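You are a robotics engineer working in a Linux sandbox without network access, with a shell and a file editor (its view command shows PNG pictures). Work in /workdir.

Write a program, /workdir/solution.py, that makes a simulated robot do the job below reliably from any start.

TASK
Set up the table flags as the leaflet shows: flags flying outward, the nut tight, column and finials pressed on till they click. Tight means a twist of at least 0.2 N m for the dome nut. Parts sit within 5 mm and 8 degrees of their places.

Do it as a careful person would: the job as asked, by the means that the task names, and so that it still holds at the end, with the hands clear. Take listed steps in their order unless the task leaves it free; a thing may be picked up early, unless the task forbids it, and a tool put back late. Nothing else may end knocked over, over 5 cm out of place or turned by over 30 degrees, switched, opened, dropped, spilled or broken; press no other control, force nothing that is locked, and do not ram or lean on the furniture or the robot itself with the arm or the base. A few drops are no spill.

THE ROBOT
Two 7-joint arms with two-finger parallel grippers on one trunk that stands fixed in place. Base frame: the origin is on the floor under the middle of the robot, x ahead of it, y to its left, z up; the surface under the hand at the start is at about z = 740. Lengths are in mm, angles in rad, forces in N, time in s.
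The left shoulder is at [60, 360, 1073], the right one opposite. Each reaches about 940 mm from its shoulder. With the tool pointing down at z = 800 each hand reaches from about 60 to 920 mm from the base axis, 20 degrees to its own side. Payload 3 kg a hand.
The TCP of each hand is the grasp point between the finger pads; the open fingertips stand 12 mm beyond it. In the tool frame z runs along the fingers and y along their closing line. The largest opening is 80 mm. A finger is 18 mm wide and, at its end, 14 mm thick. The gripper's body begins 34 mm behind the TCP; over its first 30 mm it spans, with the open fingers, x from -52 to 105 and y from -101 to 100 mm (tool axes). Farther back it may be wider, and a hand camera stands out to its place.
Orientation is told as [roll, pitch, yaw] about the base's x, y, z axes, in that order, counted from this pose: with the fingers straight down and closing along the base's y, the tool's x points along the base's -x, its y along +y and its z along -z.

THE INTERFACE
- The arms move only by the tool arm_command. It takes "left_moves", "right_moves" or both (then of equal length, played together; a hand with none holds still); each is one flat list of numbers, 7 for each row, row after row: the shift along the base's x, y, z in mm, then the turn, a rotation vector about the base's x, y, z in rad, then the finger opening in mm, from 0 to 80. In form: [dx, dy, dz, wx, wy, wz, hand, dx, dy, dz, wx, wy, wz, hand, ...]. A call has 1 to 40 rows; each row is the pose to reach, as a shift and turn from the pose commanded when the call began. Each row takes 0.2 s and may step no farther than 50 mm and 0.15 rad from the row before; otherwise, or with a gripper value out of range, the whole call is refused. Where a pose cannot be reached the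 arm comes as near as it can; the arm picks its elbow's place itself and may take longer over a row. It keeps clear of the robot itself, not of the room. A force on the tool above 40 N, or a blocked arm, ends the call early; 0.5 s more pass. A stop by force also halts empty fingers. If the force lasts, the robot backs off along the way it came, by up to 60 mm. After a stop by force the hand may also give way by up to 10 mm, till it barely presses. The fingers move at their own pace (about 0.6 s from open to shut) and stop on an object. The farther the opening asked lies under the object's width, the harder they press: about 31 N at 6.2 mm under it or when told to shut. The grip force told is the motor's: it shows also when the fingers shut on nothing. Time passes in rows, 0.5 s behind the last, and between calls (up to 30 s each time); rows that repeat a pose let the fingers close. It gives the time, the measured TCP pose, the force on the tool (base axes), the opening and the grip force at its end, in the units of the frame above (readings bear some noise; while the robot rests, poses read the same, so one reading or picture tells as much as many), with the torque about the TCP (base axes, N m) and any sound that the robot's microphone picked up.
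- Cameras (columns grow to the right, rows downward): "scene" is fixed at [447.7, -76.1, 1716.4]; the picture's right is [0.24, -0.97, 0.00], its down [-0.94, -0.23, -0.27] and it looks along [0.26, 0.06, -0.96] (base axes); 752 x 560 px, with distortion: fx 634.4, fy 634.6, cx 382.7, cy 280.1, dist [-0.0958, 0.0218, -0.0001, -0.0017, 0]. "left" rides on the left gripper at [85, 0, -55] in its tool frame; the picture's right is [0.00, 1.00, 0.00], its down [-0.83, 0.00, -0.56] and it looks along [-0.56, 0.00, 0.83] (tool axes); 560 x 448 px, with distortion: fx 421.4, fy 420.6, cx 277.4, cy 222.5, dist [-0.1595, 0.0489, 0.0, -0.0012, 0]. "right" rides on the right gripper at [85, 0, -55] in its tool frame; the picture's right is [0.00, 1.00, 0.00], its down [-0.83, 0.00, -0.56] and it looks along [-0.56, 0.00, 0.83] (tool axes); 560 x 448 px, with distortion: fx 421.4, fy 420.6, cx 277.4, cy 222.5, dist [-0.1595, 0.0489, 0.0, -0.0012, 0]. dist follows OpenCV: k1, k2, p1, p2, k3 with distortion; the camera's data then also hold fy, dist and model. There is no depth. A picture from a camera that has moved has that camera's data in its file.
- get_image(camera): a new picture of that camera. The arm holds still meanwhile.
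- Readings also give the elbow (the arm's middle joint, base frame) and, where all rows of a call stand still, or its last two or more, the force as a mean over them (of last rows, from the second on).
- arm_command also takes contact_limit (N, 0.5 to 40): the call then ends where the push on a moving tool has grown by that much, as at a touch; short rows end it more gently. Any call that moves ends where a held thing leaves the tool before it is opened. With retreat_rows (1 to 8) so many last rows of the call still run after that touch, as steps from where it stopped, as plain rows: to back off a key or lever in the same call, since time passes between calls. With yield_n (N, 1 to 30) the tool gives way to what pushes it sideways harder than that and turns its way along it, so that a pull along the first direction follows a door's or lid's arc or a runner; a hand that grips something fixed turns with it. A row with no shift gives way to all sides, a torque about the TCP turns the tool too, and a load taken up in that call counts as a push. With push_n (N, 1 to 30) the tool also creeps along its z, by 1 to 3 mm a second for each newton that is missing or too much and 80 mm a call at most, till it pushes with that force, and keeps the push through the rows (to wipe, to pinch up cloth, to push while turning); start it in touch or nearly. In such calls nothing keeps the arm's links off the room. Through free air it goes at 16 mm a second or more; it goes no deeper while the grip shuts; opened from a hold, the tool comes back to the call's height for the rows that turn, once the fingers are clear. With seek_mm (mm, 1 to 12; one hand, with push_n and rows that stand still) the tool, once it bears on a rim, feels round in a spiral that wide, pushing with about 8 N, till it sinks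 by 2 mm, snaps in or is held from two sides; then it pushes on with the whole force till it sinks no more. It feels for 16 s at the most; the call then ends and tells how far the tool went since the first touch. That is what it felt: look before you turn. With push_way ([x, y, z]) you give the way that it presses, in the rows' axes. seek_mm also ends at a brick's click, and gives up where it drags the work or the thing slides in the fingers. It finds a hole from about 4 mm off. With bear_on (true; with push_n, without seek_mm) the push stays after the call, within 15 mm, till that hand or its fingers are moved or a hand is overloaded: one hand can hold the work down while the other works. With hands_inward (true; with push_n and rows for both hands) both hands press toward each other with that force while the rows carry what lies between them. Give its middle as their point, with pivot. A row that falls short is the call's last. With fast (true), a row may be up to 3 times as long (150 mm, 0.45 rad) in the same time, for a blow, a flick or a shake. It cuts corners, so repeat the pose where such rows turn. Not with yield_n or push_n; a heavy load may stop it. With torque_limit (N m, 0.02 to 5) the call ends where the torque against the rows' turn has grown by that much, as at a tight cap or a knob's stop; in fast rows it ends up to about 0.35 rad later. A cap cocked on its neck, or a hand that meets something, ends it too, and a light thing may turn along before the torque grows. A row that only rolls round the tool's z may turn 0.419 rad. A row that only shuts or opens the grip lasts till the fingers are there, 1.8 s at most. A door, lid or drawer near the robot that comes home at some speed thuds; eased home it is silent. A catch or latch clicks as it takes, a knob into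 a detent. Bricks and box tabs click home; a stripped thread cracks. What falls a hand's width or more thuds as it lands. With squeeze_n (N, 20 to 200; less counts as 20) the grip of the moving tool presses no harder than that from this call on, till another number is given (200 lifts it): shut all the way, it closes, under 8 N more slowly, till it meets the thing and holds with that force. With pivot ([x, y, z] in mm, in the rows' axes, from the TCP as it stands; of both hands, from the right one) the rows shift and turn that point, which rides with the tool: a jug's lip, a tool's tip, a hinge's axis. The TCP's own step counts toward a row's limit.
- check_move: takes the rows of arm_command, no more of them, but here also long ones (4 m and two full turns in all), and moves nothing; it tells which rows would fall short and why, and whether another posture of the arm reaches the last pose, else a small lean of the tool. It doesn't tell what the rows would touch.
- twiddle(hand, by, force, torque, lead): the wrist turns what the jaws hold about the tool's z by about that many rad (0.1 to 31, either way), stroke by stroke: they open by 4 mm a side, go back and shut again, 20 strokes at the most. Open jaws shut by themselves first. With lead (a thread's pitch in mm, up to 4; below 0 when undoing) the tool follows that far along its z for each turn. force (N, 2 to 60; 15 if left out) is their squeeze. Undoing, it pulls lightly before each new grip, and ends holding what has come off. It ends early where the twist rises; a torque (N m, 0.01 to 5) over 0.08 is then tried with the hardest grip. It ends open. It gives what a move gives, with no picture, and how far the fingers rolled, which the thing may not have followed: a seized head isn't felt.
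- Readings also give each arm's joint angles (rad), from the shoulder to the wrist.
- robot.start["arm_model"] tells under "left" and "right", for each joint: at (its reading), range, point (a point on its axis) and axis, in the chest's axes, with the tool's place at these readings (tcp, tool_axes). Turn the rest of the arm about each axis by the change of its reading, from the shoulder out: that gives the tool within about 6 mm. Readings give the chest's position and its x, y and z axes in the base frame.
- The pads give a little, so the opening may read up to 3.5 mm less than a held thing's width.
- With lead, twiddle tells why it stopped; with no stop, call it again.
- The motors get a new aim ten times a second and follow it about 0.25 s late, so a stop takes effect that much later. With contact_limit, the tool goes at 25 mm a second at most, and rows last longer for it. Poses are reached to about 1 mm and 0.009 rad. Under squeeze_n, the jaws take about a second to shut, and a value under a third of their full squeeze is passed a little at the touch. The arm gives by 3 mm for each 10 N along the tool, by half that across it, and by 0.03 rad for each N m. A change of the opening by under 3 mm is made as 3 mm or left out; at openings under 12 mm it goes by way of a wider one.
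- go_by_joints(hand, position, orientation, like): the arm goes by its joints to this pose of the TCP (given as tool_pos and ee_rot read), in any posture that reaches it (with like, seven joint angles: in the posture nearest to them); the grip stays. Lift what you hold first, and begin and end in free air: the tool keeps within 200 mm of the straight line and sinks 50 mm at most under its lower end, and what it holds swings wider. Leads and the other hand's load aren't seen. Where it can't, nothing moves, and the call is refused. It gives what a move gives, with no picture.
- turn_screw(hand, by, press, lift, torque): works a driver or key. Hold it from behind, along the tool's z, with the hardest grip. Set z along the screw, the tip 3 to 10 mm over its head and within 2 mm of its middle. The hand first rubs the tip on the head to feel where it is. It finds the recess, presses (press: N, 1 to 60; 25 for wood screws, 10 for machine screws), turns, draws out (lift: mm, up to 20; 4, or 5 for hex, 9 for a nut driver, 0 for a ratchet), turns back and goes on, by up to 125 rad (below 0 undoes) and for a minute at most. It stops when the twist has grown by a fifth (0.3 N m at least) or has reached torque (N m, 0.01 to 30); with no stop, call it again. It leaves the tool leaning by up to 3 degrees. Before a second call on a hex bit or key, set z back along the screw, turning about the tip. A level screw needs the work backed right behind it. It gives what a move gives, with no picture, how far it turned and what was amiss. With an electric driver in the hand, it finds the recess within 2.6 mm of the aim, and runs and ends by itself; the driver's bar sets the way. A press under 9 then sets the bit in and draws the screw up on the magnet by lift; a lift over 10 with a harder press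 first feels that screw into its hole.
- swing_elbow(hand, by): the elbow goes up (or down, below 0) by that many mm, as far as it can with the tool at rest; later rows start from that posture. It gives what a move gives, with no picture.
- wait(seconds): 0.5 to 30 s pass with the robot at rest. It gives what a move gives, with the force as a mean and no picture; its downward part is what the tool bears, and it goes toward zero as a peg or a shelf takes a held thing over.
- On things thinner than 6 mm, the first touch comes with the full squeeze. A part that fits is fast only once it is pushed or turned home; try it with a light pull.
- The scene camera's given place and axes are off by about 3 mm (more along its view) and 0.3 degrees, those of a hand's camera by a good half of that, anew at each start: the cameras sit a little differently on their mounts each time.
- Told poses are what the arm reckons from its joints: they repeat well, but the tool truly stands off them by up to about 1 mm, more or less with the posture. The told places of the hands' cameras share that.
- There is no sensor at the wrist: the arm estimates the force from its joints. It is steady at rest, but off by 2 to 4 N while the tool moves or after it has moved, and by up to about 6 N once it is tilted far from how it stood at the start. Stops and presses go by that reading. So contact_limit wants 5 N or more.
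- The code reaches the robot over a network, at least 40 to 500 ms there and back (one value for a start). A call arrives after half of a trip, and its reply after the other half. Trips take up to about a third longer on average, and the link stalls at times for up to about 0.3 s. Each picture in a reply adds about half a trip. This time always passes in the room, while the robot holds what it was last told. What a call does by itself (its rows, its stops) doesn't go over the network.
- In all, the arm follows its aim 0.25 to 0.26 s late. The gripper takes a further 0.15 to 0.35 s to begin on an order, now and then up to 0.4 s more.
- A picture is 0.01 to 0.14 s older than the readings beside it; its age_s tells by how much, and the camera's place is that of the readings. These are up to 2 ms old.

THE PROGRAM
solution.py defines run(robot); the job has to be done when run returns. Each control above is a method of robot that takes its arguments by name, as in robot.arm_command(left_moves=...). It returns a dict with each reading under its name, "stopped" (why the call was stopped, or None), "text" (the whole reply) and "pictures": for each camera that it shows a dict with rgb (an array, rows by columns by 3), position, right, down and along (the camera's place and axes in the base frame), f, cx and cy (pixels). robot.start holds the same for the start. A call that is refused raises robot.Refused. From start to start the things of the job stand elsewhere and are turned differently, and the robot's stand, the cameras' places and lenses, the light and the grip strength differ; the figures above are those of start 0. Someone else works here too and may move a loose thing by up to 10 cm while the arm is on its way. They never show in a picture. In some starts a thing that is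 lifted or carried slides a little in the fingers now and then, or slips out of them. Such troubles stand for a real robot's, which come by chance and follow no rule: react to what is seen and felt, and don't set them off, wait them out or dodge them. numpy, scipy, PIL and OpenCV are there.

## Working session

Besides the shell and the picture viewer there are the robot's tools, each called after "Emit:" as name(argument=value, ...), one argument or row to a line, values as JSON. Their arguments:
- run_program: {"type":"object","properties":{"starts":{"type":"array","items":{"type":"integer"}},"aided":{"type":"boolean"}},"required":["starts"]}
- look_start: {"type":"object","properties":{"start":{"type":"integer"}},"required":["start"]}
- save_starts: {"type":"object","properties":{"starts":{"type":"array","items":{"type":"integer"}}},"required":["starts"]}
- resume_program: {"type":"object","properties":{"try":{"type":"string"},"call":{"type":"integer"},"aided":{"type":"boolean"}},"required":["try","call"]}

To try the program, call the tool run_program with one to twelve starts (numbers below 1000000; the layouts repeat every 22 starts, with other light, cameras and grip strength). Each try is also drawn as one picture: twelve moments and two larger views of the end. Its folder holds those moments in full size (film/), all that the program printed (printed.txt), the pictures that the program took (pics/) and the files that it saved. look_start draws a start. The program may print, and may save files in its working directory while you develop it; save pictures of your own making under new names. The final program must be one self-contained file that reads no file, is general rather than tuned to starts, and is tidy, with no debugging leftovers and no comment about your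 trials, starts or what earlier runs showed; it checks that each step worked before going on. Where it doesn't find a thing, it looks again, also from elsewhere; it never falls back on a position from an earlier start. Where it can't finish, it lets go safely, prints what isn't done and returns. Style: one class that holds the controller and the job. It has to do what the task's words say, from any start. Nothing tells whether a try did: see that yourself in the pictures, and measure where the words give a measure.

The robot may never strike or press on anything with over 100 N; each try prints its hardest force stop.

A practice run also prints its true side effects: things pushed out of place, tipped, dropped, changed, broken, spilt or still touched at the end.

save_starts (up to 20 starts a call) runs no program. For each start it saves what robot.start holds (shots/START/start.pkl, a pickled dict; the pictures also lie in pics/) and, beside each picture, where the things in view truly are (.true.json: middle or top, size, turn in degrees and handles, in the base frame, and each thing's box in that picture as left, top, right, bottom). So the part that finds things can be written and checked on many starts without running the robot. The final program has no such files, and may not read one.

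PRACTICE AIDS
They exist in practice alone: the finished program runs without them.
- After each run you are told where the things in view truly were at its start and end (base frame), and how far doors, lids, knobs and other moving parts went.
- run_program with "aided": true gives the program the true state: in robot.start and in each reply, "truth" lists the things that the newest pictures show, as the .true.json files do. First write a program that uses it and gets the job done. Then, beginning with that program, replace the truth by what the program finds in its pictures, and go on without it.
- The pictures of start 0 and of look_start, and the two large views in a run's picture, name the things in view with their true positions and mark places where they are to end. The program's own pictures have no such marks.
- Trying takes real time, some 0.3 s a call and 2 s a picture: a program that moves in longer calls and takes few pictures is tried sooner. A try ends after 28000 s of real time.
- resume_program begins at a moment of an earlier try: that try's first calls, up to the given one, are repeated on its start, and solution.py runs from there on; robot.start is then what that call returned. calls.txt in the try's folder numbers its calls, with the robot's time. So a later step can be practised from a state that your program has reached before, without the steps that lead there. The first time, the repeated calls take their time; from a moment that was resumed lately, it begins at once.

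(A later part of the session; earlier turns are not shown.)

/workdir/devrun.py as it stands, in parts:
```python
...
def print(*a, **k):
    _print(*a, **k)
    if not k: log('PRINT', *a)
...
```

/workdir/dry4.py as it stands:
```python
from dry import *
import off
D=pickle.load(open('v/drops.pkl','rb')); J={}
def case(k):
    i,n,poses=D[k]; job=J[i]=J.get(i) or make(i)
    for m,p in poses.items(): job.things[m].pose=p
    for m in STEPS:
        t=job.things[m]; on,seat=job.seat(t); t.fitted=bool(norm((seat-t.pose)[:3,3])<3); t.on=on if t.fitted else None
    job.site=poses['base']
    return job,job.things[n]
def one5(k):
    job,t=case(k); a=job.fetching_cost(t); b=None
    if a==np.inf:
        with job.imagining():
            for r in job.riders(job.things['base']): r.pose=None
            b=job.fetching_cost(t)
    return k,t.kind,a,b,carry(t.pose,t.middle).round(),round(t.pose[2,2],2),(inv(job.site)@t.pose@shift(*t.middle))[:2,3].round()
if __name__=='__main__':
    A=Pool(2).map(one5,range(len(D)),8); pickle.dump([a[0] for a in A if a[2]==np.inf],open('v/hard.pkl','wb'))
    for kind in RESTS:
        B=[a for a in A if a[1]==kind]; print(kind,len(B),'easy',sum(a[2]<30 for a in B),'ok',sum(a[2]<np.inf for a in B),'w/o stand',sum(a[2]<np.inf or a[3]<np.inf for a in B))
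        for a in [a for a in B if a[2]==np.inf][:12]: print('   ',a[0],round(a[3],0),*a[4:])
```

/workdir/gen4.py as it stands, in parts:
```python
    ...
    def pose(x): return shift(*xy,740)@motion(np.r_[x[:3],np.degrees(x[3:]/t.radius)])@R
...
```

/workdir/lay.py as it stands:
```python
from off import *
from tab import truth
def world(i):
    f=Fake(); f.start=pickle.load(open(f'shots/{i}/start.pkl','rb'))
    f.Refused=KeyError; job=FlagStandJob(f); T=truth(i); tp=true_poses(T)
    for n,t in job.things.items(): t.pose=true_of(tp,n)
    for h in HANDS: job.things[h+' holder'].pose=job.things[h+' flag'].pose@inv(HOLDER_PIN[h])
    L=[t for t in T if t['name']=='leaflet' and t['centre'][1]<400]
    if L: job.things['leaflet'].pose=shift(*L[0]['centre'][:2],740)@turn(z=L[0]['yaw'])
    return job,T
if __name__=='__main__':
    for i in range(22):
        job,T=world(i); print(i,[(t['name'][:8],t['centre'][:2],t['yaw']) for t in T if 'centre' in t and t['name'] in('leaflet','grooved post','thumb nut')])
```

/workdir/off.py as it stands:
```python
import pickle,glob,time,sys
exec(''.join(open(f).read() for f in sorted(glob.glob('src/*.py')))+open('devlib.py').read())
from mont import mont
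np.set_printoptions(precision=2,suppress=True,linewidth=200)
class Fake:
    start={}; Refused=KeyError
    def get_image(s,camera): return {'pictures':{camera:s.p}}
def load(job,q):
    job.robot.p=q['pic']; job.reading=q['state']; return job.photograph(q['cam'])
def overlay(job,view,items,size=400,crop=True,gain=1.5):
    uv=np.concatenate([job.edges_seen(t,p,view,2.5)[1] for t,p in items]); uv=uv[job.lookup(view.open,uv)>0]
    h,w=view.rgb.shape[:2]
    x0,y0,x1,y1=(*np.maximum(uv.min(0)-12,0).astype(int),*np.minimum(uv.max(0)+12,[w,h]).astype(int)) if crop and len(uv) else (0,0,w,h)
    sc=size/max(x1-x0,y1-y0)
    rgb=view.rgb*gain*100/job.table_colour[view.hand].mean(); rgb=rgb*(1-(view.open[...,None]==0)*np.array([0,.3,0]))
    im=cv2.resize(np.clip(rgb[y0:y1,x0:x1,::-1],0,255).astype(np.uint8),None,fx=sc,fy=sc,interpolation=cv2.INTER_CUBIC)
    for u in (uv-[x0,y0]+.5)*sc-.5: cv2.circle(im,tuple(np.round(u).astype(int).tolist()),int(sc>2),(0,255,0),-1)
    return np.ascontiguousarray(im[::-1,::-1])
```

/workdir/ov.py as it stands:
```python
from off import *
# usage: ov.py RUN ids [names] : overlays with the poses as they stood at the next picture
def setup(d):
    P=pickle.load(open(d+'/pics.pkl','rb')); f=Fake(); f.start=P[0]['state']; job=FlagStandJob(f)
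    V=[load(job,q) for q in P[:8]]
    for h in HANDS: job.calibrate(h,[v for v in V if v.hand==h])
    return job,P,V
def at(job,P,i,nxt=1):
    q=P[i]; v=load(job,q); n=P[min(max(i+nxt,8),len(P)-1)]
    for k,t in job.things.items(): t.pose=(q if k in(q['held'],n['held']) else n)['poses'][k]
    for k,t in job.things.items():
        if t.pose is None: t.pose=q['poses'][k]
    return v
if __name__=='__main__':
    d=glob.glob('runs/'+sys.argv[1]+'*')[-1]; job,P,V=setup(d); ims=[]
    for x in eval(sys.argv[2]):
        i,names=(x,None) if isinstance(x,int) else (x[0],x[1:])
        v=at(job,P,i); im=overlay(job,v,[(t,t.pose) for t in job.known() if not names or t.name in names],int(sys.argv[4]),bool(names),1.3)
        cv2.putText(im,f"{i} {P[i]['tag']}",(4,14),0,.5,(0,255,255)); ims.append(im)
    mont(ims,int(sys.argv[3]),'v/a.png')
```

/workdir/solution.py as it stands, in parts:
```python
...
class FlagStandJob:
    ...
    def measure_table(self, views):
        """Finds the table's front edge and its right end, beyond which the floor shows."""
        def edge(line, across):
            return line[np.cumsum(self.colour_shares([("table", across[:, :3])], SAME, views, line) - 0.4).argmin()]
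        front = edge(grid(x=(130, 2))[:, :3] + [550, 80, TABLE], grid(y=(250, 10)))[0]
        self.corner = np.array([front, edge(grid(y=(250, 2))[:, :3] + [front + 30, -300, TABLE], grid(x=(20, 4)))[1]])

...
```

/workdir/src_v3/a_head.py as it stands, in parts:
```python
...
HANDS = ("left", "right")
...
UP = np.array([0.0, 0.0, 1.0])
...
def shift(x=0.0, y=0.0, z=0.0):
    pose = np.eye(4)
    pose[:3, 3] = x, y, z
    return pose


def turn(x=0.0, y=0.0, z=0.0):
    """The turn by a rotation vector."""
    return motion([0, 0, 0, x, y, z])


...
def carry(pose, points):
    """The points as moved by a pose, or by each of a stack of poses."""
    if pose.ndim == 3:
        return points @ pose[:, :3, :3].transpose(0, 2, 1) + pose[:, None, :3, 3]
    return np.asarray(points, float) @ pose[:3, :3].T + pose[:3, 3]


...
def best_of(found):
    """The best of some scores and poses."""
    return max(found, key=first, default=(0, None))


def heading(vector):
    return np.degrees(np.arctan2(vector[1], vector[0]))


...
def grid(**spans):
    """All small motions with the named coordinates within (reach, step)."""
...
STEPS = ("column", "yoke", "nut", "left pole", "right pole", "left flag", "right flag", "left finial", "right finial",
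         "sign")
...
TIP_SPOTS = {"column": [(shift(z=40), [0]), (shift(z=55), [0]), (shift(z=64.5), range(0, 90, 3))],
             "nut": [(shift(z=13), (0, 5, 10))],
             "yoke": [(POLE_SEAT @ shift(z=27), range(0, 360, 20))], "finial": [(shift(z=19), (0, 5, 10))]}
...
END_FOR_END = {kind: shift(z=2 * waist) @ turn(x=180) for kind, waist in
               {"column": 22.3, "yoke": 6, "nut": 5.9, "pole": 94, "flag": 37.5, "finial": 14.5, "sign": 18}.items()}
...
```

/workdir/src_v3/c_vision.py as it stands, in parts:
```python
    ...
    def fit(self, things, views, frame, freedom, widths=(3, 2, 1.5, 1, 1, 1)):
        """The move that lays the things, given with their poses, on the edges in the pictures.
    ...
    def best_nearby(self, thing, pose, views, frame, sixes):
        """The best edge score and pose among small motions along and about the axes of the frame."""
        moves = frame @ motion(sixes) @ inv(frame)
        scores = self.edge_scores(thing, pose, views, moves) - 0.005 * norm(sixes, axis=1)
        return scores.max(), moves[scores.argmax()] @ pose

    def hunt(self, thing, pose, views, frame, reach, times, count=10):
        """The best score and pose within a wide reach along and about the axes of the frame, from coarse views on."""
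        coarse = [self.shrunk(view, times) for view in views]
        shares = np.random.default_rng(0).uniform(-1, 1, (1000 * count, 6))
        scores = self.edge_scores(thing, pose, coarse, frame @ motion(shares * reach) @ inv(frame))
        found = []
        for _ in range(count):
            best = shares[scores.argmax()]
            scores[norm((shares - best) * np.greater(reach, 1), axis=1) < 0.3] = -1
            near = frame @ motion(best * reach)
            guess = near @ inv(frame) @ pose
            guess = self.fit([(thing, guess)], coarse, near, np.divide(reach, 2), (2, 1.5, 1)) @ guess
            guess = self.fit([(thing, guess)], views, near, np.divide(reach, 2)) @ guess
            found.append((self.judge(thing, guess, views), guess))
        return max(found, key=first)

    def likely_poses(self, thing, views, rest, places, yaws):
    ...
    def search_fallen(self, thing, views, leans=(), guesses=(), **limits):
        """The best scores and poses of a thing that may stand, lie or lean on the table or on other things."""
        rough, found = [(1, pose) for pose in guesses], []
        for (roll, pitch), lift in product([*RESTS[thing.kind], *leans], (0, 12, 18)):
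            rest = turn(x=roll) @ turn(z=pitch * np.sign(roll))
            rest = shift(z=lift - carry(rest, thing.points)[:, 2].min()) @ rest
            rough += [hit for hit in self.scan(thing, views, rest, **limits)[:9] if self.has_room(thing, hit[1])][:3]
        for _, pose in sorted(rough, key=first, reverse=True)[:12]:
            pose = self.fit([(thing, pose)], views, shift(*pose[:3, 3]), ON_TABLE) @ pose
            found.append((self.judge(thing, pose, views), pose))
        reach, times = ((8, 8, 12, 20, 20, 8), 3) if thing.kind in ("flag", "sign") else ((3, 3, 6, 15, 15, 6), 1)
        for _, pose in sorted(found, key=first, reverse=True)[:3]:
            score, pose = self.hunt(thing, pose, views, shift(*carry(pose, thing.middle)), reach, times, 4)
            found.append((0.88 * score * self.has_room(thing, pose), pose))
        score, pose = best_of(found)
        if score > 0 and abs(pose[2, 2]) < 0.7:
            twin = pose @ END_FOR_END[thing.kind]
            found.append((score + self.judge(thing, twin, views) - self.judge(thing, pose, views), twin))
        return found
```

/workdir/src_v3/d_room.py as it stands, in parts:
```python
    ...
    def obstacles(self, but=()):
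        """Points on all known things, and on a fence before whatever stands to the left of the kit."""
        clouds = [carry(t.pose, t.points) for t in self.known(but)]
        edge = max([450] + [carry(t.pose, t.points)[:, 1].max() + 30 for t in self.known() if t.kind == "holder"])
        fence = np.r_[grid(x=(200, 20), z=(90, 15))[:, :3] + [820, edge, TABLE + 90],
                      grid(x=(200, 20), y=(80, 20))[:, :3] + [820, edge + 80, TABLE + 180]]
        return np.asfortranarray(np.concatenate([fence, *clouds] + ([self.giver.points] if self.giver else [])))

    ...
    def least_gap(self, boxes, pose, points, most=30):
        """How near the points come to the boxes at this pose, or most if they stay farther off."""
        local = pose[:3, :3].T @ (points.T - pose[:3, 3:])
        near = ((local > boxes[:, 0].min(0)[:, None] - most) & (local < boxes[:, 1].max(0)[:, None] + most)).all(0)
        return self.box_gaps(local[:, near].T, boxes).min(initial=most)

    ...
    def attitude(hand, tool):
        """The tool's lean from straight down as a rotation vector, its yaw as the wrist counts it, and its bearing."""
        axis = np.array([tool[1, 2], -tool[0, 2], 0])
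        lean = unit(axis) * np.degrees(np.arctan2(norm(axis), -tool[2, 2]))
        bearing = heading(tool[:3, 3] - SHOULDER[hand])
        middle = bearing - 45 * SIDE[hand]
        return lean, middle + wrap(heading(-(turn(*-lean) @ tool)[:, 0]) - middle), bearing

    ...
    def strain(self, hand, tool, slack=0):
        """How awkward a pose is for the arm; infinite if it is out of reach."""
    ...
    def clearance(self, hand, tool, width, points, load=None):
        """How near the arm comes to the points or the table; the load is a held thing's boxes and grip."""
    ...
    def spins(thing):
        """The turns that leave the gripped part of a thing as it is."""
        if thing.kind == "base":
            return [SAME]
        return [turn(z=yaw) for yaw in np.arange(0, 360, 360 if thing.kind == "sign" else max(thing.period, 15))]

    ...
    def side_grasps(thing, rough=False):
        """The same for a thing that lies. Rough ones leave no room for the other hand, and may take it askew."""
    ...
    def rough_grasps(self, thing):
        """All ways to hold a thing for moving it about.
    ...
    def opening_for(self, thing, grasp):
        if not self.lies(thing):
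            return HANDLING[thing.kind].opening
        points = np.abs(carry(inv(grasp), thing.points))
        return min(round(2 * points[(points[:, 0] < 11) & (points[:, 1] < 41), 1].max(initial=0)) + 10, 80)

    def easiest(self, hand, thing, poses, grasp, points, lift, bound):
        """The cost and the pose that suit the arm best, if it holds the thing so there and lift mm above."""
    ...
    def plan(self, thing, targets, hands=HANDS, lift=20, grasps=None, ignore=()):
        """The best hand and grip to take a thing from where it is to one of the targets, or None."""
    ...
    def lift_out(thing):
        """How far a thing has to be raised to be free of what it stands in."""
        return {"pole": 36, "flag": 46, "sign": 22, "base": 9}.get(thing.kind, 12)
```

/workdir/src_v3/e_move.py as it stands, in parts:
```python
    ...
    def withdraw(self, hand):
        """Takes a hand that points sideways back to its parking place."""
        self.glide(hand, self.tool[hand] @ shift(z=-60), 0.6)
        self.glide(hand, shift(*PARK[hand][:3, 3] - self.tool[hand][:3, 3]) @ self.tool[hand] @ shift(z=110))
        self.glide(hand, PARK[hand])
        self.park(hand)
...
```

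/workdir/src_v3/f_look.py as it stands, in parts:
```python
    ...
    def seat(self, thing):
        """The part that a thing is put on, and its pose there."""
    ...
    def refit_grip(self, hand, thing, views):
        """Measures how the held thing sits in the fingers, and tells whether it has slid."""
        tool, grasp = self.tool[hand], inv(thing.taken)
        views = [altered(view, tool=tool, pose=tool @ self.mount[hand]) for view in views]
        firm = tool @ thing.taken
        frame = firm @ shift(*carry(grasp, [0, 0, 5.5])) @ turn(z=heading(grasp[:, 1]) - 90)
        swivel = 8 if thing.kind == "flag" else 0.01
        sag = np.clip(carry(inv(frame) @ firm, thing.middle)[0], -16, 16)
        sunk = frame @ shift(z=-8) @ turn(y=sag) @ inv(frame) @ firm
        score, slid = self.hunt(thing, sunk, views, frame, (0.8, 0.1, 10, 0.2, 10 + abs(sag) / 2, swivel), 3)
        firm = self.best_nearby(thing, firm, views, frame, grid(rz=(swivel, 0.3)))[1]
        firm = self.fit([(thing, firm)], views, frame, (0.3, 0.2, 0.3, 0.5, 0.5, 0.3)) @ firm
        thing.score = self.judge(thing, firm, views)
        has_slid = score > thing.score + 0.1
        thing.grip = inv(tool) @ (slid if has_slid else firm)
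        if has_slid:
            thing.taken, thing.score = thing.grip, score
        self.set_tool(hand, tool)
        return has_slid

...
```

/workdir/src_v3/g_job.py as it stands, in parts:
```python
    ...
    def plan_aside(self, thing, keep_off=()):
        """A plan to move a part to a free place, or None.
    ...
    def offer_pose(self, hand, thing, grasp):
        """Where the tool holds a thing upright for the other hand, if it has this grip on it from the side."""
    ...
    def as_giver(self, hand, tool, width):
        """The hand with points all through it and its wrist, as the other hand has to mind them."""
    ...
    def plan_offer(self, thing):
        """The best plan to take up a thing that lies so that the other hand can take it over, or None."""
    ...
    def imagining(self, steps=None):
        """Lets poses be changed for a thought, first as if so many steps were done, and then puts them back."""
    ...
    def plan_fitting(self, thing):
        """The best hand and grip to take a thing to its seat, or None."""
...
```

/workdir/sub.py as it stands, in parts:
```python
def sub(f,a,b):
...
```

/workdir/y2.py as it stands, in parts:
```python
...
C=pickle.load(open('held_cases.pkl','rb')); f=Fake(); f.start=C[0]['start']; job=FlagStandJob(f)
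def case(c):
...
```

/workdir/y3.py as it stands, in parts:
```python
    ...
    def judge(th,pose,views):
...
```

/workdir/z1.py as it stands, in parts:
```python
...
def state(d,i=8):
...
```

View /workdir/v/a.png

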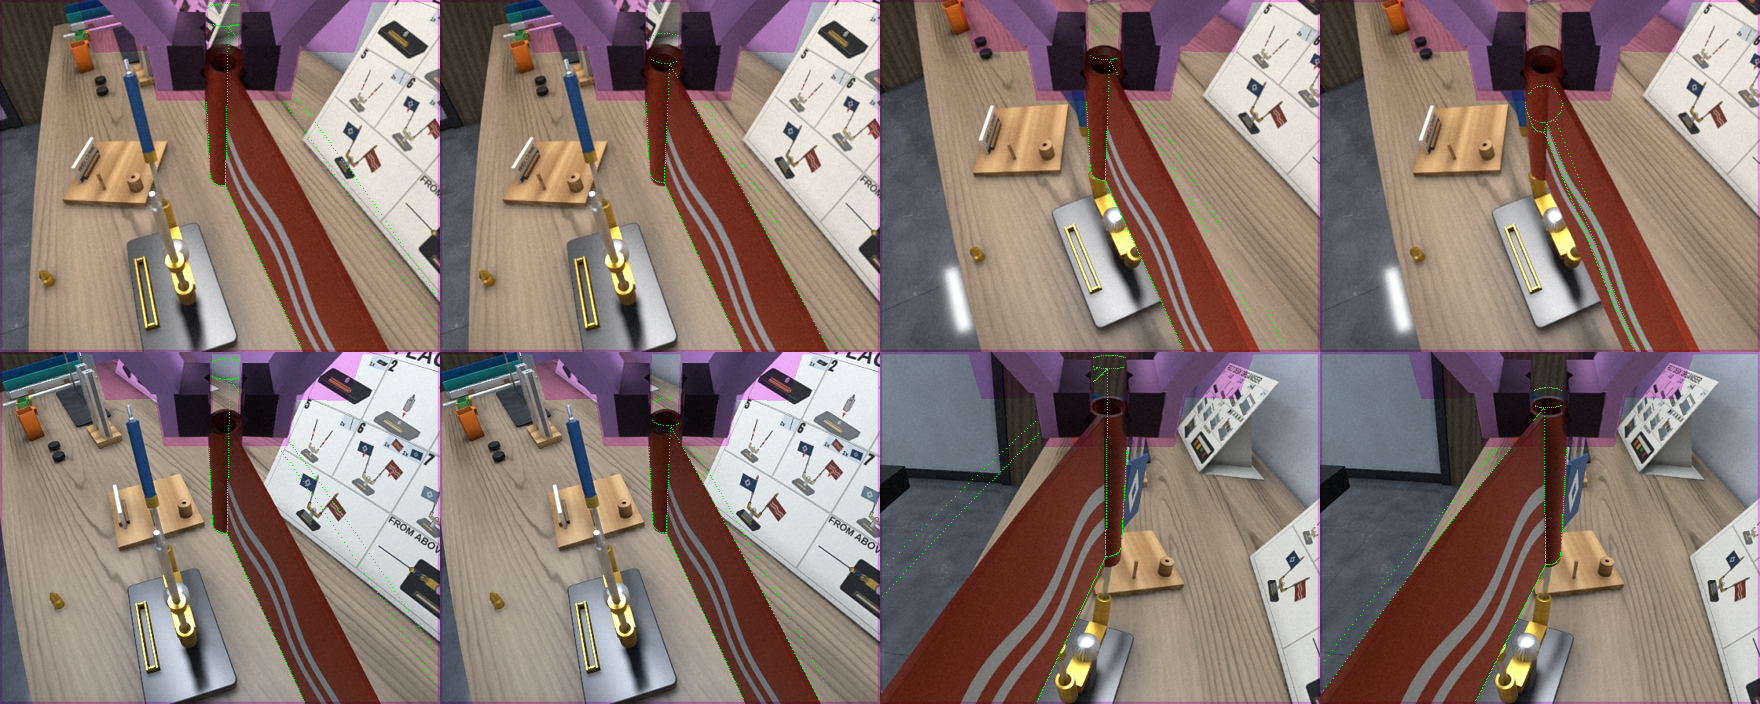

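```bash
cd /workdir && export OMP_NUM_THREADS=1 OPENBLAS_NUM_THREADS=1 MALLOC_TRIM_THRESHOLD_=1000000000 MALLOC_MMAP_THRESHOLD_=1000000000 && cat sub.py && cat > p1.py <<'E'
from sub import *
sub('c','''        """The best score and pose within a wide reach along and about the axes of the frame, from coarse views on."""''',
'''        """The best scores and poses in a wide reach along and about the axes of the frame, from coarse views on."""''')
sub('c','''            found.append((self.judge(thing, guess, views), guess))
        return max(found, key=first)
''','''            found.append((self.judge(thing, guess, views), guess))
        return found
''')
sub('c','''            score, pose = self.hunt(thing, pose, views, shift(*carry(pose, thing.middle)), reach, times, 4)
''','''            score, pose = best_of(self.hunt(thing, pose, views, shift(*carry(pose, thing.middle)), reach, times, 4))
''')
sub('f','''        swivel = 8 if thing.kind == "flag" else 0.01
        sag = np.clip(carry(inv(frame) @ firm, thing.middle)[0], -16, 16)
''','''        swivel, droop = (8, 7) if thing.kind == "flag" else (0.01, 16)
        sag = np.clip(carry(inv(frame) @ firm, thing.middle)[0], -droop, droop)
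''')
sub('f','''        score, slid = self.hunt(thing, sunk, views, frame, (0.8, 0.1, 10, 0.2, 10 + abs(sag) / 2, swivel), 3)
''','''        found = self.hunt(thing, sunk, views, frame, (0.8, 0.1, 10, 0.2, 10 + abs(sag) / 2, swivel), 3)
        between_pads = carry(tool, grid(x=(9, 3), z=(9, 3))[:, :3] + 3 * UP)
        score, slid = best_of(hit for hit in found if self.least_gap(thing.boxes, hit[1], between_pads) < 0)
''')
E
python p1.py && python y2.py | awk '$0 ~ /True/' ; cat > y4.py <<'E'
from z1 import *
job,P=state('runs/054_start222',106); T=job.things
for n in STEPS[:5]: T[n].fitted=True; T[n].on=job.seat(T[n])[0]
job.site=T['base'].pose; job.tight=True
for k,t in T.items(): print(k,t.pose[:3,3].round(),round(heading(t.pose[:,0])))
f=T['left flag']; print(f.pose)
def why(thing):
    self=job
    points=self.obstacles([thing]); sources=[thing.pose@s for s in self.spins(thing)+[END_FOR_END['flag']]]
    for hand,(cost,grasp) in product(HANDS,self.side_grasps(thing)):
        taking,source=self.easiest(hand,thing,sources,grasp,points,self.lift_out(thing),np.inf)
        offer=self.offer_pose(hand,thing,grasp)
        with self.imagining():
            self.giver=self.as_giver(hand,offer,self.opening_for(thing,grasp)-4); thing.pose=offer@inv(grasp); fx=thing.pose[:3,0].round(1); fp=thing.pose[:3,3].round()
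            p=self.plan_fitting(thing); q=self.plan(thing,[thing.pose])
        print(hand,round(cost,1),round(taking,1),offer[0,0].round(2),offer[:3,3].round(),fx,fp,p and round(p.cost,1),q and round(q.cost,1))
why(f)
f.pose=job.seat(f)[1]
for h in HANDS:
    p=job.plan(f,[f.pose],[h],lift=105); print(h,p and p.cost)
E
python y4.py
```

```text
def sub(f,a,b):
    f='src/'+[x for x in __import__('os').listdir('src') if x.startswith(f)][0] if len(f)==1 else f
    s=open(f).read(); assert s.count(a)==1,(f,a,s.count(a)); open(f,'w').write(s.replace(a,b))
def between(f,a,b,new):
    import os
    f='src/'+[x for x in os.listdir('src') if x.startswith(f)][0]; s=open(f).read(); i=s.index(a); j=s.index(b,i) if b else len(s)
    open(f,'w').write(s[:i]+new+s[j:])
1 038_start112 116 sign True False 0.63 move [0.1 0.  0. ] [-0.  -0.1 -0. ] err 1.1 w 5.3 0.5
3 038_start126 87 left finial True True 0.55 move [ 0.4 -0.  -1.8] [-0.1  2.9  0. ] err 3.0 w 13.1 0.5
6 038_start203 18 column True True 0.41 move [ 0.8 -0.1 -1.4] [0.  0.5 0. ] err 1.4 w 19.7 0.7
10 042_start116 57 right flag True True 0.65 move [ 1.4 -0.1  0.4] [ 0.3 -1.5 -3.1] err 3.3 w 10.8 0.7
13 042_start119 70 right flag True True 0.67 move [ 1.4 -0.2 -0.3] [-0.4 -1.5 -2.4] err 2.6 w 10.9 0.5
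18 042_start210 21 column True True 0.25 move [ 0.8 -0.1 20.7] [ 0.1  0.5 -0. ] err 1.2 w 9.2 0.4
19 042_start210 168 left finial True True 0.43 move [-0.7 -0.   1.6] [ 0.  -1.9 -0. ] err 1.3 w 12.4 0.4
25 044_start113 63 column True False 0.56 move [-0.2  0.1 -0. ] [ 0.1 -1.1 -0. ] err 21.0 w 19.9 0.4
29 044_start113 98 column True True 0.6 move [-0.8  0.  -2.5] [ 0.1 -1.2 -0. ] err 20.6 w 19.9 0.4
35 044_start113 105 column True False 0.55 move [ 0.1  0.1 -0.3] [-0.   0.2  0. ] err 21.0 w 19.9 0.4
39 044_start113 168 column True True 0.49 move [-0.1  0.1 -0.6] [0.1 3.9 0. ] err 20.3 w 19.5 0.4
40 044_start114 71 right flag True True 0.65 move [ 1.3 -0.3 -1.2] [-0.4 -1.4 -3.1] err 1.4 w 10.8 0.5
43 045_start115 80 right flag True False 0.53 move [-0.2 -0.2 -0.8] [ 0.2 -0.4 -3. ] err 0.8 w 10.8 0.6
46 045_start118 111 left flag True True 0.55 move [ 1.3  0.3 11.5] [0.2 0.8 5.8] err 4.7 w 10.1 0.7
50 045_start125 77 left flag True False 0.59 move [ 0.  -0.2 -0.7] [-0.2 -0.   0.4] err 0.6 w 10.9 0.5
52 045_start127 74 right flag True True 0.6 move [4.4 0.4 9.7] [ 1.3 -3.8  4.9] err 3.0 w 10.5 0.6
55 045_start210 75 nut True True 0.2 move [-0.3  0.   6.1] [-0. 14.  0.] err 4.1 w 24.4 0.5
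59 045_start210 162 nut True False 0.01 move [-0.   0.2 -0.5] [-0.3 -0.4  0.1] err 3.5 w 26.1 0.5
60 046_start123 28 column True True 0.44 move [ 0.6  0.  -0.8] [ 0.1 -0.8  0. ] err 1.8 w 19.5 0.4
64 046_start123 35 yoke True True 0.66 move [-0.   0.   5.3] [0.  0.5 0. ] err 0.6 w 19.1 0.5
68 048_start227 26 yoke True True 0.63 move [ 0.1 -0.1  4.7] [-0.3  0.2 -0. ] err 1.8 w 19.2 0.5
70 048_start227 58 right flag False True 0.65 move [ 0.7 -0.2 -0.3] [-0.1 -0.8 -2.1] err 2.3 w 10.9 0.6
71 048_start227 59 right flag True True 0.63 move [ 1.5  0.  -0.6] [ 0.1 -1.  -0.4] err 1.5 w 10.9 0.8
73 051_start13 50 yoke True True 0.68 move [ 0.2 -0.1  2.7] [-0.1  0.9  0. ] err 1.1 w 19.6 0.5
76 051_start13 174 sign True True 0.52 move [-1.5  0.1  3.8] [ 0.1 -0.4 -0. ] err 2.1 w 4.5 0.3
78 051_start19 76 right flag True False 0.64 move [-0.3 -0.5 -0.4] [-0.3  0.5 -2.8] err 2.9 w 10.9 0.6
81 051_start7 48 column True True 0.35 move [ 0.9 -0.1 12.8] [ 0.   1.1 -0. ] err 1.1 w 19.3 0.6
83 054_start222 59 nut True True 0.26 move [ 0.5 -0.1  3.7] [-0.2  0.3 -0. ] err 1.9 w 25.2 0.7
85 054_start228 145 right flag True True 0.63 move [ 1.1 -0.2 19.7] [  0.4 -10.9  -5.2] err 2.3 w 10.1 0.8
88 054_start229 40 column False True 0.56 move [ 0.1 -0.1 -2.2] [ 0.   3.6 -0. ] err 3.1 w 19.7 0.7
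89 054_start229 41 column True False 0.41 move [ 0.1  0.  -0.1] [-0.2  0.   0. ] err 0.8 w 19.7 0.6
91 054_start229 43 column True True 0.56 move [1.1 0.  0.9] [-0.1 -3.7  0. ] err 1.4 w 19.7 0.5
92 054_start237 16 column True True 0.48 move [ 0.6  0.  -1. ] [ 0.2 -1.2 -0. ] err 1.3 w 19.8 0.5
94 054_start237 112 sign True True 0.6 move [-0.9 -0.   5.2] [-0.1 -0.2 -0. ] err 0.4 w 5.0 0.3
97 054_start241 74 right flag True True 0.61 move [ 2.  -0.4  7.6] [-0.  -7.8 -4.6] err 2.7 w 10.5 0.5
98 054_start241 75 right flag True True 0.56 move [ 1.6 -0.  -1.5] [  0.2 -11.3  -2.7] err 6.3 w 10.5 0.6
base [691. -87. 740.] -120
column [701. -93. 758.] -120
yoke [702. -92. 803.] -121
nut [701. -93. 815.] -120
sign [728. 104. 752.] -51
leaflet [1090. -171.  740.] -79
left finial [583. -42. 740.] -12
left pole [725. -53. 809.] 59
left flag [899. 196. 747.] 156
left holder [769. 137. 740.] -51
right finial [ 587. -173.  740.] -11
right pole [ 678. -130.  809.] -121
right flag [ 781. -258.  752.] -110
right holder [ 768. -307.  740.] -110
[[ -0.91  -0.09  -0.4  899.07]
 [  0.41  -0.06  -0.91 196.32]
 [  0.05  -0.99   0.09 746.76]
 [  0.     0.     0.     1.  ]]
left 0.0 19.0 1.0 [ 556.    0. 1065.] [1. 0. 0.] [ 486.   -9. 1028.] 15.8 3.5
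left 0.0 19.0 -1.0 [ 556.    0. 1065.] [-1. -0.  0.] [ 626.   -9. 1028.] 16.5 6.8
left 2.5 11.1 1.0 [ 556.    0. 1065.] [1.  0.1 0. ] [ 486.  -16. 1028.] 12.9 3.2
left 2.5 inf 1.0 [ 556.    0. 1065.] [ 1.  -0.1  0. ] [ 486.   -4. 1028.] 16.1 4.5
left 2.5 11.1 -1.0 [ 556.    0. 1065.] [-1.   0.1 -0. ] [ 626.  -16. 1028.] 15.9 5.7
left 2.5 inf -1.0 [ 556.    0. 1065.] [-1.  -0.1  0. ] [ 626.   -4. 1028.] 17.2 7.8
left 4.9 8.7 1.0 [ 556.    0. 1065.] [1.  0.2 0. ] [ 487.  -23. 1028.] 12.4 2.3
left 4.9 inf 1.0 [ 556.    0. 1065.] [ 1.  -0.2 -0. ] [ 487.    1. 1028.] 18.6 6.3
left 4.9 8.7 -1.0 [ 556.    0. 1065.] [-1.   0.2  0. ] [ 625.  -23. 1028.] 15.1 4.8
left 4.9 inf -1.0 [ 556.    0. 1065.] [-1.  -0.2  0. ] [ 625.    1. 1028.] 21.0 8.6
right 0.0 inf -1.0 [ 556.    0. 1134.] [-1.  0.  0.] [ 626.    9. 1097.] None 9.6
right 0.0 inf 1.0 [ 556.    0. 1134.] [1. 0. 0.] [ 486.    9. 1097.] 13.6 3.5
right 2.5 inf -1.0 [ 556.    0. 1134.] [-1.  -0.1 -0. ] [ 626.   16. 1097.] 44.0 7.9
right 2.5 inf -1.0 [ 556.    0. 1134.] [-1.   0.1 -0. ] [ 626.    4. 1097.] None 10.8
right 2.5 inf 1.0 [ 556.    0. 1134.] [ 1.  -0.1 -0. ] [ 486.   16. 1097.] 13.4 3.2
right 2.5 inf 1.0 [ 556.    0. 1134.] [1.  0.1 0. ] [ 486.    4. 1097.] 14.0 4.5
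right 4.9 inf -1.0 [ 556.    0. 1134.] [-1.  -0.2  0. ] [ 625.   23. 1097.] 26.2 6.4
right 4.9 inf -1.0 [ 556.    0. 1134.] [-1.   0.2 -0. ] [ 625.   -1. 1097.] None 12.0
right 4.9 inf 1.0 [ 556.    0. 1134.] [ 1.  -0.2  0. ] [ 487.   23. 1097.] 13.2 2.3
right 4.9 inf 1.0 [ 556.    0. 1134.] [1.  0.2 0. ] [ 487.   -1. 1097.] 16.6 6.3
left 19.489550807177707
right 12.921308201126788
```

```bash
cd /workdir && export OMP_NUM_THREADS=1 OPENBLAS_NUM_THREADS=1 MALLOC_TRIM_THRESHOLD_=1000000000 MALLOC_MMAP_THRESHOLD_=1000000000 && cat > y5.py <<'E'
from z1 import *
job,P=state('runs/054_start222',106); T=job.things
for n in STEPS[:5]: T[n].fitted=True; T[n].on=job.seat(T[n])[0]
job.site=T['base'].pose; job.tight=True
f=T['left flag']
PO=job.plan_offer
def po(t):
    r=PO(t); print('offer at',t.pose[:3,3].round(),round(heading(t.pose[:,0])),r and (r.hand,round(r.cost,1)),flush=True); return r
job.plan_offer=po
t0=time.time(); p=job.plan_aside(f); print(p and (p.cost,p.target[:3,3]),time.time()-t0)
f.pose=P[112]['poses']['left flag']; self=job; thing=f
points=self.obstacles([thing]); sources=[thing.pose@s for s in self.spins(thing)+[END_FOR_END['flag']]]
for hand,(cost,grasp) in product(['left'],self.side_grasps(thing)):
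    for s in sources:
        tool=s@grasp
        if tool[2,2]<0: print(hand,round(cost,1),self.offer_pose(hand,thing,grasp)[0,0].round(),tool[:3,3].round(),self.attitude(hand,tool)[1:],self.strain(hand,tool),self.clearance(hand,tool,80,points))
E
python y5.py; cat > y6.py <<'E'
from y2 import *
c=C[98]; v,t,T=case(c); before=t.pose; cc=CENTRES[t.kind]; tool=v.tool; grasp=inv(t.taken); firm=before
frame = firm @ shift(*carry(grasp, [0, 0, 5.5])) @ turn(z=heading(grasp[:, 1]) - 90)
for z in (2,0,-2,-4,-6,-8,-10):
    row=[]
    for r in (0,2,4,6,8,10,12):
        p=frame@shift(z=z)@turn(y=r*np.sign(carry(inv(frame)@firm,t.middle)[0]))@inv(frame)@firm
        s,p=job.best_nearby(t,p,[v],frame,grid(x=(2,.5),rz=(5,.3))); p=job.fit([(t,p)],[v],frame,(.3,.2,.02,.3,.02,.5))@p
        row.append(f"{job.judge(t,p,[v]):.2f}/{norm(carry(p,cc)-carry(T,cc)):4.1f}")
    print(z,*row)
E
python y6.py
```

```text
offer at [805. 368. 746.] 180 ('left', np.float64(0.0))
(np.float64(12.544809937368473), array([805.07, 367.5 , 745.85])) 0.4501326084136963
left 0.0 1.0 [735. 330. 752.] (np.float64(-0.5553818749657182), np.float64(-2.5791424617985106)) 0.027245235227713195 16.11220527421205
left 0.0 -1.0 [735. 330. 752.] (np.float64(-0.5553818749657182), np.float64(-2.5791424617985106)) 0.0272452352277144 16.112205274212084
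left 2.5 1.0 [734. 330. 753.] (np.float64(-0.5553822800503383), np.float64(-2.582358046280945)) 0.03962655248503941 16.069604575313107
left 2.5 1.0 [736. 330. 753.] (np.float64(-0.555381470498034), np.float64(-2.5761000279787103)) 0.02938982794177643 16.263463903076897
left 2.5 -1.0 [734. 330. 753.] (np.float64(-0.5553822800503383), np.float64(-2.582358046280945)) 0.03962655248504063 16.06960457531312
left 2.5 -1.0 [736. 330. 753.] (np.float64(-0.555381470498034), np.float64(-2.5761000279787103)) 0.029389827941775255 16.26346390307691
left 4.9 1.0 [733. 330. 754.] (np.float64(-0.5553826873042524), np.float64(-2.5855496697336458)) 0.052610372184510604 16.027282013666998
left 4.9 1.0 [737. 330. 754.] (np.float64(-0.5553810651044344), np.float64(-2.5730802904420838)) 0.0403726564026754 16.263468755826437
left 4.9 -1.0 [733. 330. 754.] (np.float64(-0.5553826873042524), np.float64(-2.5855496697336458)) 0.05261037218451192 16.02728201366703
left 4.9 -1.0 [737. 330. 754.] (np.float64(-0.5553810651044557), np.float64(-2.5730802904420784)) 0.04037265640267392 16.26346875582641
2 0.43/ 9.4 0.58/ 8.1 0.54/ 5.5 0.42/ 7.5 0.48/ 4.2 0.57/ 5.4 0.57/ 6.2
0 0.42/ 7.1 0.57/ 5.5 0.52/ 3.2 0.46/ 1.9 0.49/ 5.4 0.55/ 7.2 0.57/ 8.4
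-2 0.46/ 5.5 0.57/ 3.3 0.46/ 2.3 0.52/ 1.4 0.47/ 6.8 0.55/ 8.7 0.54/10.8
-4 0.51/ 3.4 0.53/ 1.7 0.46/ 0.9 0.51/ 2.5 0.40/ 4.6 0.54/10.5 0.47/11.9
-6 0.47/ 1.6 0.48/ 1.9 0.55/ 2.5 0.49/ 4.8 0.37/ 6.2 0.46/11.9 0.45/14.0
-8 0.47/ 1.8 0.40/ 3.7 0.54/ 4.7 0.50/ 7.0 0.37/ 8.2 0.37/11.6 0.51/14.4
-10 0.34/ 3.4 0.46/ 4.7 0.54/ 7.1 0.48/ 9.6 0.37/10.4 0.34/12.2 0.49/16.5
```

```bash
cd /workdir && export OMP_NUM_THREADS=1 OPENBLAS_NUM_THREADS=1 MALLOC_TRIM_THRESHOLD_=1000000000 MALLOC_MMAP_THRESHOLD_=1000000000 && cat > y7.py <<'E'
from z1 import *
np.set_printoptions(precision=4)
for i in (109,112):
    job,P=state('runs/054_start222',i); T=job.things
    for n in STEPS[:5]: T[n].fitted=True; T[n].on=job.seat(T[n])[0]
    job.site=T['base'].pose; job.tight=True
    f=T['left flag']; print(f.pose)
    for cx in (485,495,501,510,520,530):
        job.corner[0]=cx
        r=job.plan_offer(f); print(i,cx,r and r.cost)
from ov import setup
job,P,V=setup('runs/054_start222'); job.measure_table(V); print(job.corner)
E
python y7.py; diff <(sed -n '/def plan_offer/,/def hold_out/p' runs/054_start222/solution.py) <(sed -n '/def plan_offer/,/def hold_out/p' src/g_job.py) && echo same; cat xdrop.py
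```

```text
[[ -0.9994   0.0349   0.0072 807.4008]
 [ -0.0072   0.0003  -1.     367.6714]
 [ -0.0349  -0.9994  -0.     745.846 ]
 [  0.       0.       0.       1.    ]]
109 485 0.04014588313533383
109 495 0.04014588313533383
109 501 0.04014588313533383
109 510 0.04014588313533383
109 520 0.04014588313533383
109 530 2.542514194465775
[[ -0.9993   0.0349  -0.0097 805.8909]
 [  0.0097  -0.0003  -1.     366.4001]
 [ -0.0349  -0.9994  -0.     745.8462]
 [  0.       0.       0.       1.    ]]
112 485 0.02728050816041058
112 495 0.02728050816041058
112 501 0.02728050816041058
112 510 0.02728050816041058
112 520 0.02728050816041058
112 530 2.5237478795733774
[ 550. -450.]
same

# experiment: let go of chosen parts on the way
_send = Dev.send
def dropping(self, hand, poses, **o):
    t = self.held[hand]
    if not hasattr(self, 'drops'):
        self.rng = np.random.default_rng(int(self.robot.start['left_tool_pos'][0] * 10) + SEED); k = self.rng.permutation(KINDS)[:COUNT]
        self.drops = {(self.rng.choice(HANDS) + ' ' + n if n in ('pole', 'flag', 'finial') else n): self.rng.uniform(0, 1) ** 2 * 250 + 25 for n in k}; self.gone = Counter(); log('DROPS', self.drops)
    if t and t.name in self.drops and not o and len(poses) > 2:
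        last = self.tool[hand]
        for i, p in enumerate(poses):
            self.gone[t.name] += norm((p - last)[:3, 3]); last = p
            if self.gone[t.name] > self.drops[t.name]:
                del self.drops[t.name]; _send(self, hand, poses[:i + 1]); log('DROP', t.name, carry(t.pose, t.middle))
                self.robot.arm_command(**{hand + '_moves': [0] * 6 + [min(80, self.reading[hand + '_width'] + 20)]})
                return _send(self, hand, [self.tool[hand]] * 3)
    return _send(self, hand, poses, **o)
Dev.send = dropping
```

```bash
cd /workdir && cat dry.py; cat z8.py | head -30; ls *.pkl
```

```text
from lay import *
import traceback
from multiprocessing import Pool
LEAF={1:(1009,-45,-84),2:(1085,-171,-79),4:(1050,98,-96),5:(1045,-53,-83),6:(998,48,-93)}
for d in glob.glob('runs/*/leaf.txt'): LEAF[int(d.split('start')[1].split('/')[0])%22]=eval(open(d).read())
CORNER=eval(open('corners.txt').read())
class Dry(FlagStandJob):
    def track(s,hand,q,T,n=2):
        for _ in range(n):
            P,J=s.linkage(hand,q); q=q+np.linalg.pinv(J)@np.r_[(T-P)[:3,3],rotation_vector(T@inv(P))]
        R=np.array(s.robot.start['arm_model'][hand]['range']); s.lim|={int(i)+1 for i in np.flatnonzero((q<R[:,0])|(q>R[:,1]))}
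        return q
    def by_joints(s,hand,position,orientation,like):
        s.na+=1; q0=np.array(s.reading[hand+'_joint angles']); q=s.track(hand,np.array(like),s.tool[hand],3); s.reading[hand+'_joint angles']=q.tolist()
        s.dev=max(s.dev,norm((s.linkage(hand,(q+q0)/2)[0]-s.tool[hand])[:3,3]))
    def note(s,r): pass
    def send(s,hand,poses,**o):
        q=np.array(s.reading[hand+'_joint angles']); pts=s.obstacles(s.held.values())
        for T in poses:
            q=s.track(hand,q,T)
            if s.held[hand]: s.inl=min(s.inl,s.inland(T[:3,3]))
            if s.held[hand] is s.things['base']: s.set_tool(hand,T); pts=s.obstacles()
            if not(s.giver and s.giver.hand==hand): s.gap=min(s.gap,s.arm_gap(hand,T,pts,np.degrees(q[6])))
        s.reading[hand+'_joint angles']=q.tolist()
        s.set_tool(hand,poses[-1]); s.reading=dict(s.reading); s.heard='snap'; s.reading[hand+'_width']=s.opening[hand] or s.w; s.reading['stopped']=None; return False
    def facing(s,*a): return True
    def narrowing(s,*a): return 1
    def feel(s,h,g,limit=7,step=2.0): return super().feel(h,shift(z=25*(step==1.5 and limit<11))@g,limit,step)
    def photograph(s,h): return None
    def refresh(s,*a,**k): return True
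    def refit_grip(s,*a): return False
    def survey(s): s.table_colour=dict(left=1,right=1); c=s.corner; s.corner=None; s.sweep(); s.corner=c
    def screw_on(s,*a): s.tight=True
    def locate(s,*a): return True
    def pick(s,t,p):
        o=s.opening_for(t,p.grasp); s.w=min(o-10+5*(o==80),75); s.out.append(f"{t.name[0] if ' ' in t.name else ''}{t.kind[:3]}:{p.hand[0].upper()}{p.cost:.0f}/{np.degrees(np.arccos(np.clip(-p.grasp[2,2],-1,1))):.0f}"); s.out[-1]+=(f'g{s.clearance(p.hand,p.source@p.grasp,o,s.giver.points):.1f}@{p.grasp[:3,3].round()}' if s.giver else ''); super().pick(t,p)
    def put_down(s,h,t,p,*a): s.out[-1]+=f">{p[0,3]:.0f},{p[1,3]:.0f}"+(f",{heading(p[:,0]):.0f}" if t.kind=='base' else ''); super().put_down(h,t,p,*a)
def make(i):
    job,T=world(i%22); job.__class__=Dry; job.out=[]; job.lim=set(); job.na=job.dev=0; job.gap=30; job.inl=99; job.robot.go_by_joints=job.by_joints; job.robot.Refused=KeyError; L=job.things['leaflet']; b=job.things['base'].pose
    for t in job.things.values():
        if t.kind in('flag','pole','sign'): t.pose=job.storage(t)
    if i%22 in LEAF: x,y,a=LEAF[i%22]; L.pose=shift(x,y,740)@turn(z=a)
    else:
        L.pose=shift(b[0,3]+240,b[1,3],740)@turn(z=-90)
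        while job.least_gap(L.boxes,L.pose,np.concatenate([carry(t.pose,t.points) for t in job.known([L])]))<20: L.pose=shift(5)@L.pose
    job.corner=np.array(CORNER.get(i%22,(501.,-300)))
    return job
def one(i):
    job=make(i); t0=time.process_time()
    if any(t.pose is None for t in job.things.values()): return f'{i} missing {[t.name for t in job.things.values() if t.pose is None]}'
    import off; off.print=lambda *a:job.out.append('!!'+' '.join(map(str,a)))
    try: job.run()
    except Exception as e: job.out.append('FAIL '+(repr(e) if isinstance(e,Mishap) else " ".join(traceback.format_exc().split())[-170:]))
    return f"{i} {time.process_time()-t0:.0f}s gap{job.gap:.0f} in{job.inl:.0f} al{job.na}/{job.dev:.1f} {job.lim or ''} "+(' '.join(x for x in job.out if '>' in x or '!' in x or 'FAIL' in x or 'g' in x[5:] or int(x.split(':')[1][1:].split('/')[0])>13)).replace('!!The table flags are set up.','OK')[:330]
if __name__=='__main__':
    for r in Pool(2).imap(one,eval(sys.argv[1])): print(r,flush=True)
from dry4 import *
def o(k):
    job,t=case(k); return k,t.kind,job.fetching_cost(t)
if __name__=='__main__':
    H=set(pickle.load(open('v/hard.pkl','rb'))); ks=range(0,len(D),3)
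    A=Pool(2).map(o,ks,8); print(len(A),'newly hard',[a[:2] for a in A if a[2]==np.inf and a[0] not in H],'newly ok',sum(a[2]<np.inf and a[0] in H for a in A),'hard',sum(a[2]==np.inf for a in A))
held_cases.pkl
leaflets.pkl
nutset.pkl
o.pkl
z3.pkl
```

```bash
cd /workdir && export OMP_NUM_THREADS=1 OPENBLAS_NUM_THREADS=1 MALLOC_TRIM_THRESHOLD_=1000000000 MALLOC_MMAP_THRESHOLD_=1000000000 && cat corners.txt; echo; cat dry4.py; ls v/*.pkl; cat > y8.py <<'E'
from ov import *
# measured corners in recent dev runs, and hand-over places that were tried
import re
for d in sorted(glob.glob('runs/05[124]_*')+glob.glob('runs/04[568]_*'),key=lambda d:int(d.split('start')[1])%22):
    try: job,P,V=setup(d)
    except Exception as e: continue
    job.measure_table(V); txt=open(d+'/log.txt').read()
    print(int(d.split('start')[1])%22,d,job.corner,np.round(P[0]['state']['chest position']),txt.count('withdraw('),flush=True)
E
python y8.py
```

```text
{6: (502.0, -350.0), 0: (502.0, -450.0), 1: (498.0, -402.0), 2: (552.0, -452.0), 3: (550.0, -250.0), 4: (498.0, -300.0), 5: (500.0, -448.0), 7: (502.0, -352.0), 8: (502.0, -402.0), 11: (500.0, -350.0), 12: (502.0, -450.0), 13: (500.0, -352.0), 14: (500.0, -402.0), 15: (502.0, -454.0), 16: (500.0, -350.0), 17: (504.0, -450.0), 18: (502.0, -354.0), 20: (502.0, -452.0), 21: (502.0, -350.0), 9: (552.0, -398.0), 10: (500.0, -300.0), 19: (502.0, -402.0)}
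from dry import *
import off
D=pickle.load(open('v/drops.pkl','rb')); J={}
def case(k):
    i,n,poses=D[k]; job=J[i]=J.get(i) or make(i)
    for m,p in poses.items(): job.things[m].pose=p
    for m in STEPS:
        t=job.things[m]; on,seat=job.seat(t); t.fitted=bool(norm((seat-t.pose)[:3,3])<3); t.on=on if t.fitted else None
    job.site=poses['base']
    return job,job.things[n]
def one5(k):
    job,t=case(k); a=job.fetching_cost(t); b=None
    if a==np.inf:
        with job.imagining():
            for r in job.riders(job.things['base']): r.pose=None
            b=job.fetching_cost(t)
    return k,t.kind,a,b,carry(t.pose,t.middle).round(),round(t.pose[2,2],2),(inv(job.site)@t.pose@shift(*t.middle))[:2,3].round()
if __name__=='__main__':
    A=Pool(2).map(one5,range(len(D)),8); pickle.dump([a[0] for a in A if a[2]==np.inf],open('v/hard.pkl','wb'))
    for kind in RESTS:
        B=[a for a in A if a[1]==kind]; print(kind,len(B),'easy',sum(a[2]<30 for a in B),'ok',sum(a[2]<np.inf for a in B),'w/o stand',sum(a[2]<np.inf or a[3]<np.inf for a in B))
        for a in [a for a in B if a[2]==np.inf][:12]: print('   ',a[0],round(a[3],0),*a[4:])
v/drops.pkl
v/fails.pkl
v/hard.pkl
v/st0.pkl
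v/st1.pkl
v/st10.pkl
v/st11.pkl
v/st12.pkl
v/st13.pkl
v/st14.pkl
v/st15.pkl
v/st16.pkl
v/st17.pkl
v/st18.pkl
v/st19.pkl
v/st2.pkl
v/st20.pkl
v/st21.pkl
v/st3.pkl
v/st4.pkl
v/st5.pkl
v/st6.pkl
v/st7.pkl
v/st8.pkl
v/st9.pkl
0 runs/046_start110 [ 502. -448.] [  -0.   -0. 1073.] 1
1 runs/051_start1 [ 498. -402.] [   0.    0. 1073.] 1
1 runs/052_start1 [ 498. -402.] [   0.    0. 1073.] 0
1 runs/045_start111 [ 500. -400.] [   0.   -0. 1073.] 0
2 runs/054_start222 [ 550. -450.] [   0.   -0. 1073.] 0
2 runs/046_start112 [ 548. -450.] [   0.   -0. 1073.] 1
3 runs/045_start113 [ 552. -252.] [  -0.    0. 1073.] 0
4 runs/052_start4 [ 498. -300.] [  -0.    0. 1073.] 0
4 runs/046_start114 [ 502. -300.] [  -0.    0. 1073.] 1
5 runs/054_start247 [ 502. -450.] [  -0.    0. 1073.] 1
5 runs/048_start225 [ 502. -452.] [   0.    0. 1073.] 0
5 runs/045_start115 [ 500. -448.] [   0.   -0. 1073.] 0
6 runs/052_start6 [ 500. -350.] [   0.    0. 1073.] 0
6 runs/051_start6 [ 502. -350.] [  -0.    0. 1073.] 1
6 runs/046_start116 [ 502. -350.] [  -0.    0. 1073.] 0
7 runs/054_start227 [ 500. -352.] [   0.   -0. 1073.] 0
7 runs/051_start7 [ 500. -350.] [   0.   -0. 1073.] 1
7 runs/048_start227 [ 500. -352.] [   0.    0. 1073.] 0
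8 runs/054_start228 [ 502. -398.] [  -0.    0. 1073.] 3
8 runs/045_start118 [ 502. -402.] [   0.    0. 1073.] 0
9 runs/054_start229 [ 554. -400.] [  -0.    0. 1073.] 0
9 runs/046_start119 [ 550. -402.] [   0.    0. 1073.] 2
10 runs/051_start10 [ 502. -300.] [   0.   -0. 1073.] 0
10 runs/052_start10 [ 502. -300.] [   0.   -0. 1073.] 0
11 runs/052_start11 [ 502. -352.] [   0.   -0. 1073.] 0
11 runs/054_start231 [ 500. -350.] [   0.    0. 1073.] 1
11 runs/046_start121 [ 502. -352.] [   0.    0. 1073.] 2
12 runs/046_start210 [ 504. -452.] [  -0.    0. 1073.] 1
12 runs/045_start122 [ 502. -448.] [   0.   -0. 1073.] 0
12 runs/045_start210 [ 504. -452.] [   0.    0. 1073.] 0
13 runs/051_start13 [ 500. -350.] [  -0.   -0. 1073.] 3
13 runs/046_start123 [ 500. -352.] [  -0.   -0. 1073.] 2
15 runs/045_start125 [ 500. -450.] [   0.    0. 1073.] 0
17 runs/054_start237 [ 502. -450.] [   0.    0. 1073.] 2
17 runs/045_start127 [ 502. -452.] [   0.    0. 1073.] 0
19 runs/052_start19 [ 502. -402.] [   0.    0. 1073.] 0
19 runs/051_start19 [ 502. -402.] [   0.   -0. 1073.] 1
21 runs/054_start241 [ 502. -352.] [   0.   -0. 1073.] 0
```

```bash
cd /workdir && export OMP_NUM_THREADS=1 OPENBLAS_NUM_THREADS=1 MALLOC_TRIM_THRESHOLD_=1000000000 MALLOC_MMAP_THRESHOLD_=1000000000 && cat > y9.py <<'E'
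from dry4 import *
def o(k):
    self,thing=case(k); res=[]
    thing.pose=shift(700,0,750)@turn(x=90)
    c0=self.corner.copy()
    for dx in (-45,0,45,90):
      self.corner=c0+[dx,0]
      for hand in HANDS:
        best=np.inf
        for cost,grasp in self.side_grasps(thing):
            offer=self.offer_pose(hand,thing,grasp)
            if offer[0,0]>=.5 or cost>0: continue
            with self.imagining():
                self.giver=self.as_giver(hand,offer,self.opening_for(thing,grasp)-4); thing.pose=offer@inv(grasp)
                p=self.plan_fitting(thing) if thing.kind not in TIP_SPOTS else self.plan(thing,[thing.pose],grasps=self.rough_grasps(thing))
            if p: best=min(best,p.cost)
        res.append(f"{best:3.0f}/{offer[2,3]:4.0f}")
      res.append('|')
    self.corner=c0
    return D[k][1],D[k][0],' '.join(res)
if __name__=='__main__':
    ks={}
    for k,(i,n,_) in enumerate(D): ks.setdefault((n,i),k)
    print(len(ks))
    for r in sorted(Pool(2).map(o,list(ks.values()),4)): print(*r)
E
time python y9.py > v/y9.txt; grep -E "flag|sign" v/y9.txt; echo; grep -E "pole" v/y9.txt | head -22; grep -v -E "flag|sign|pole" v/y9.txt | grep inf
```

```text
Still running in the background as job /tmp/bash_jobs.1000/89741eb9f632 (pid 15743).
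```

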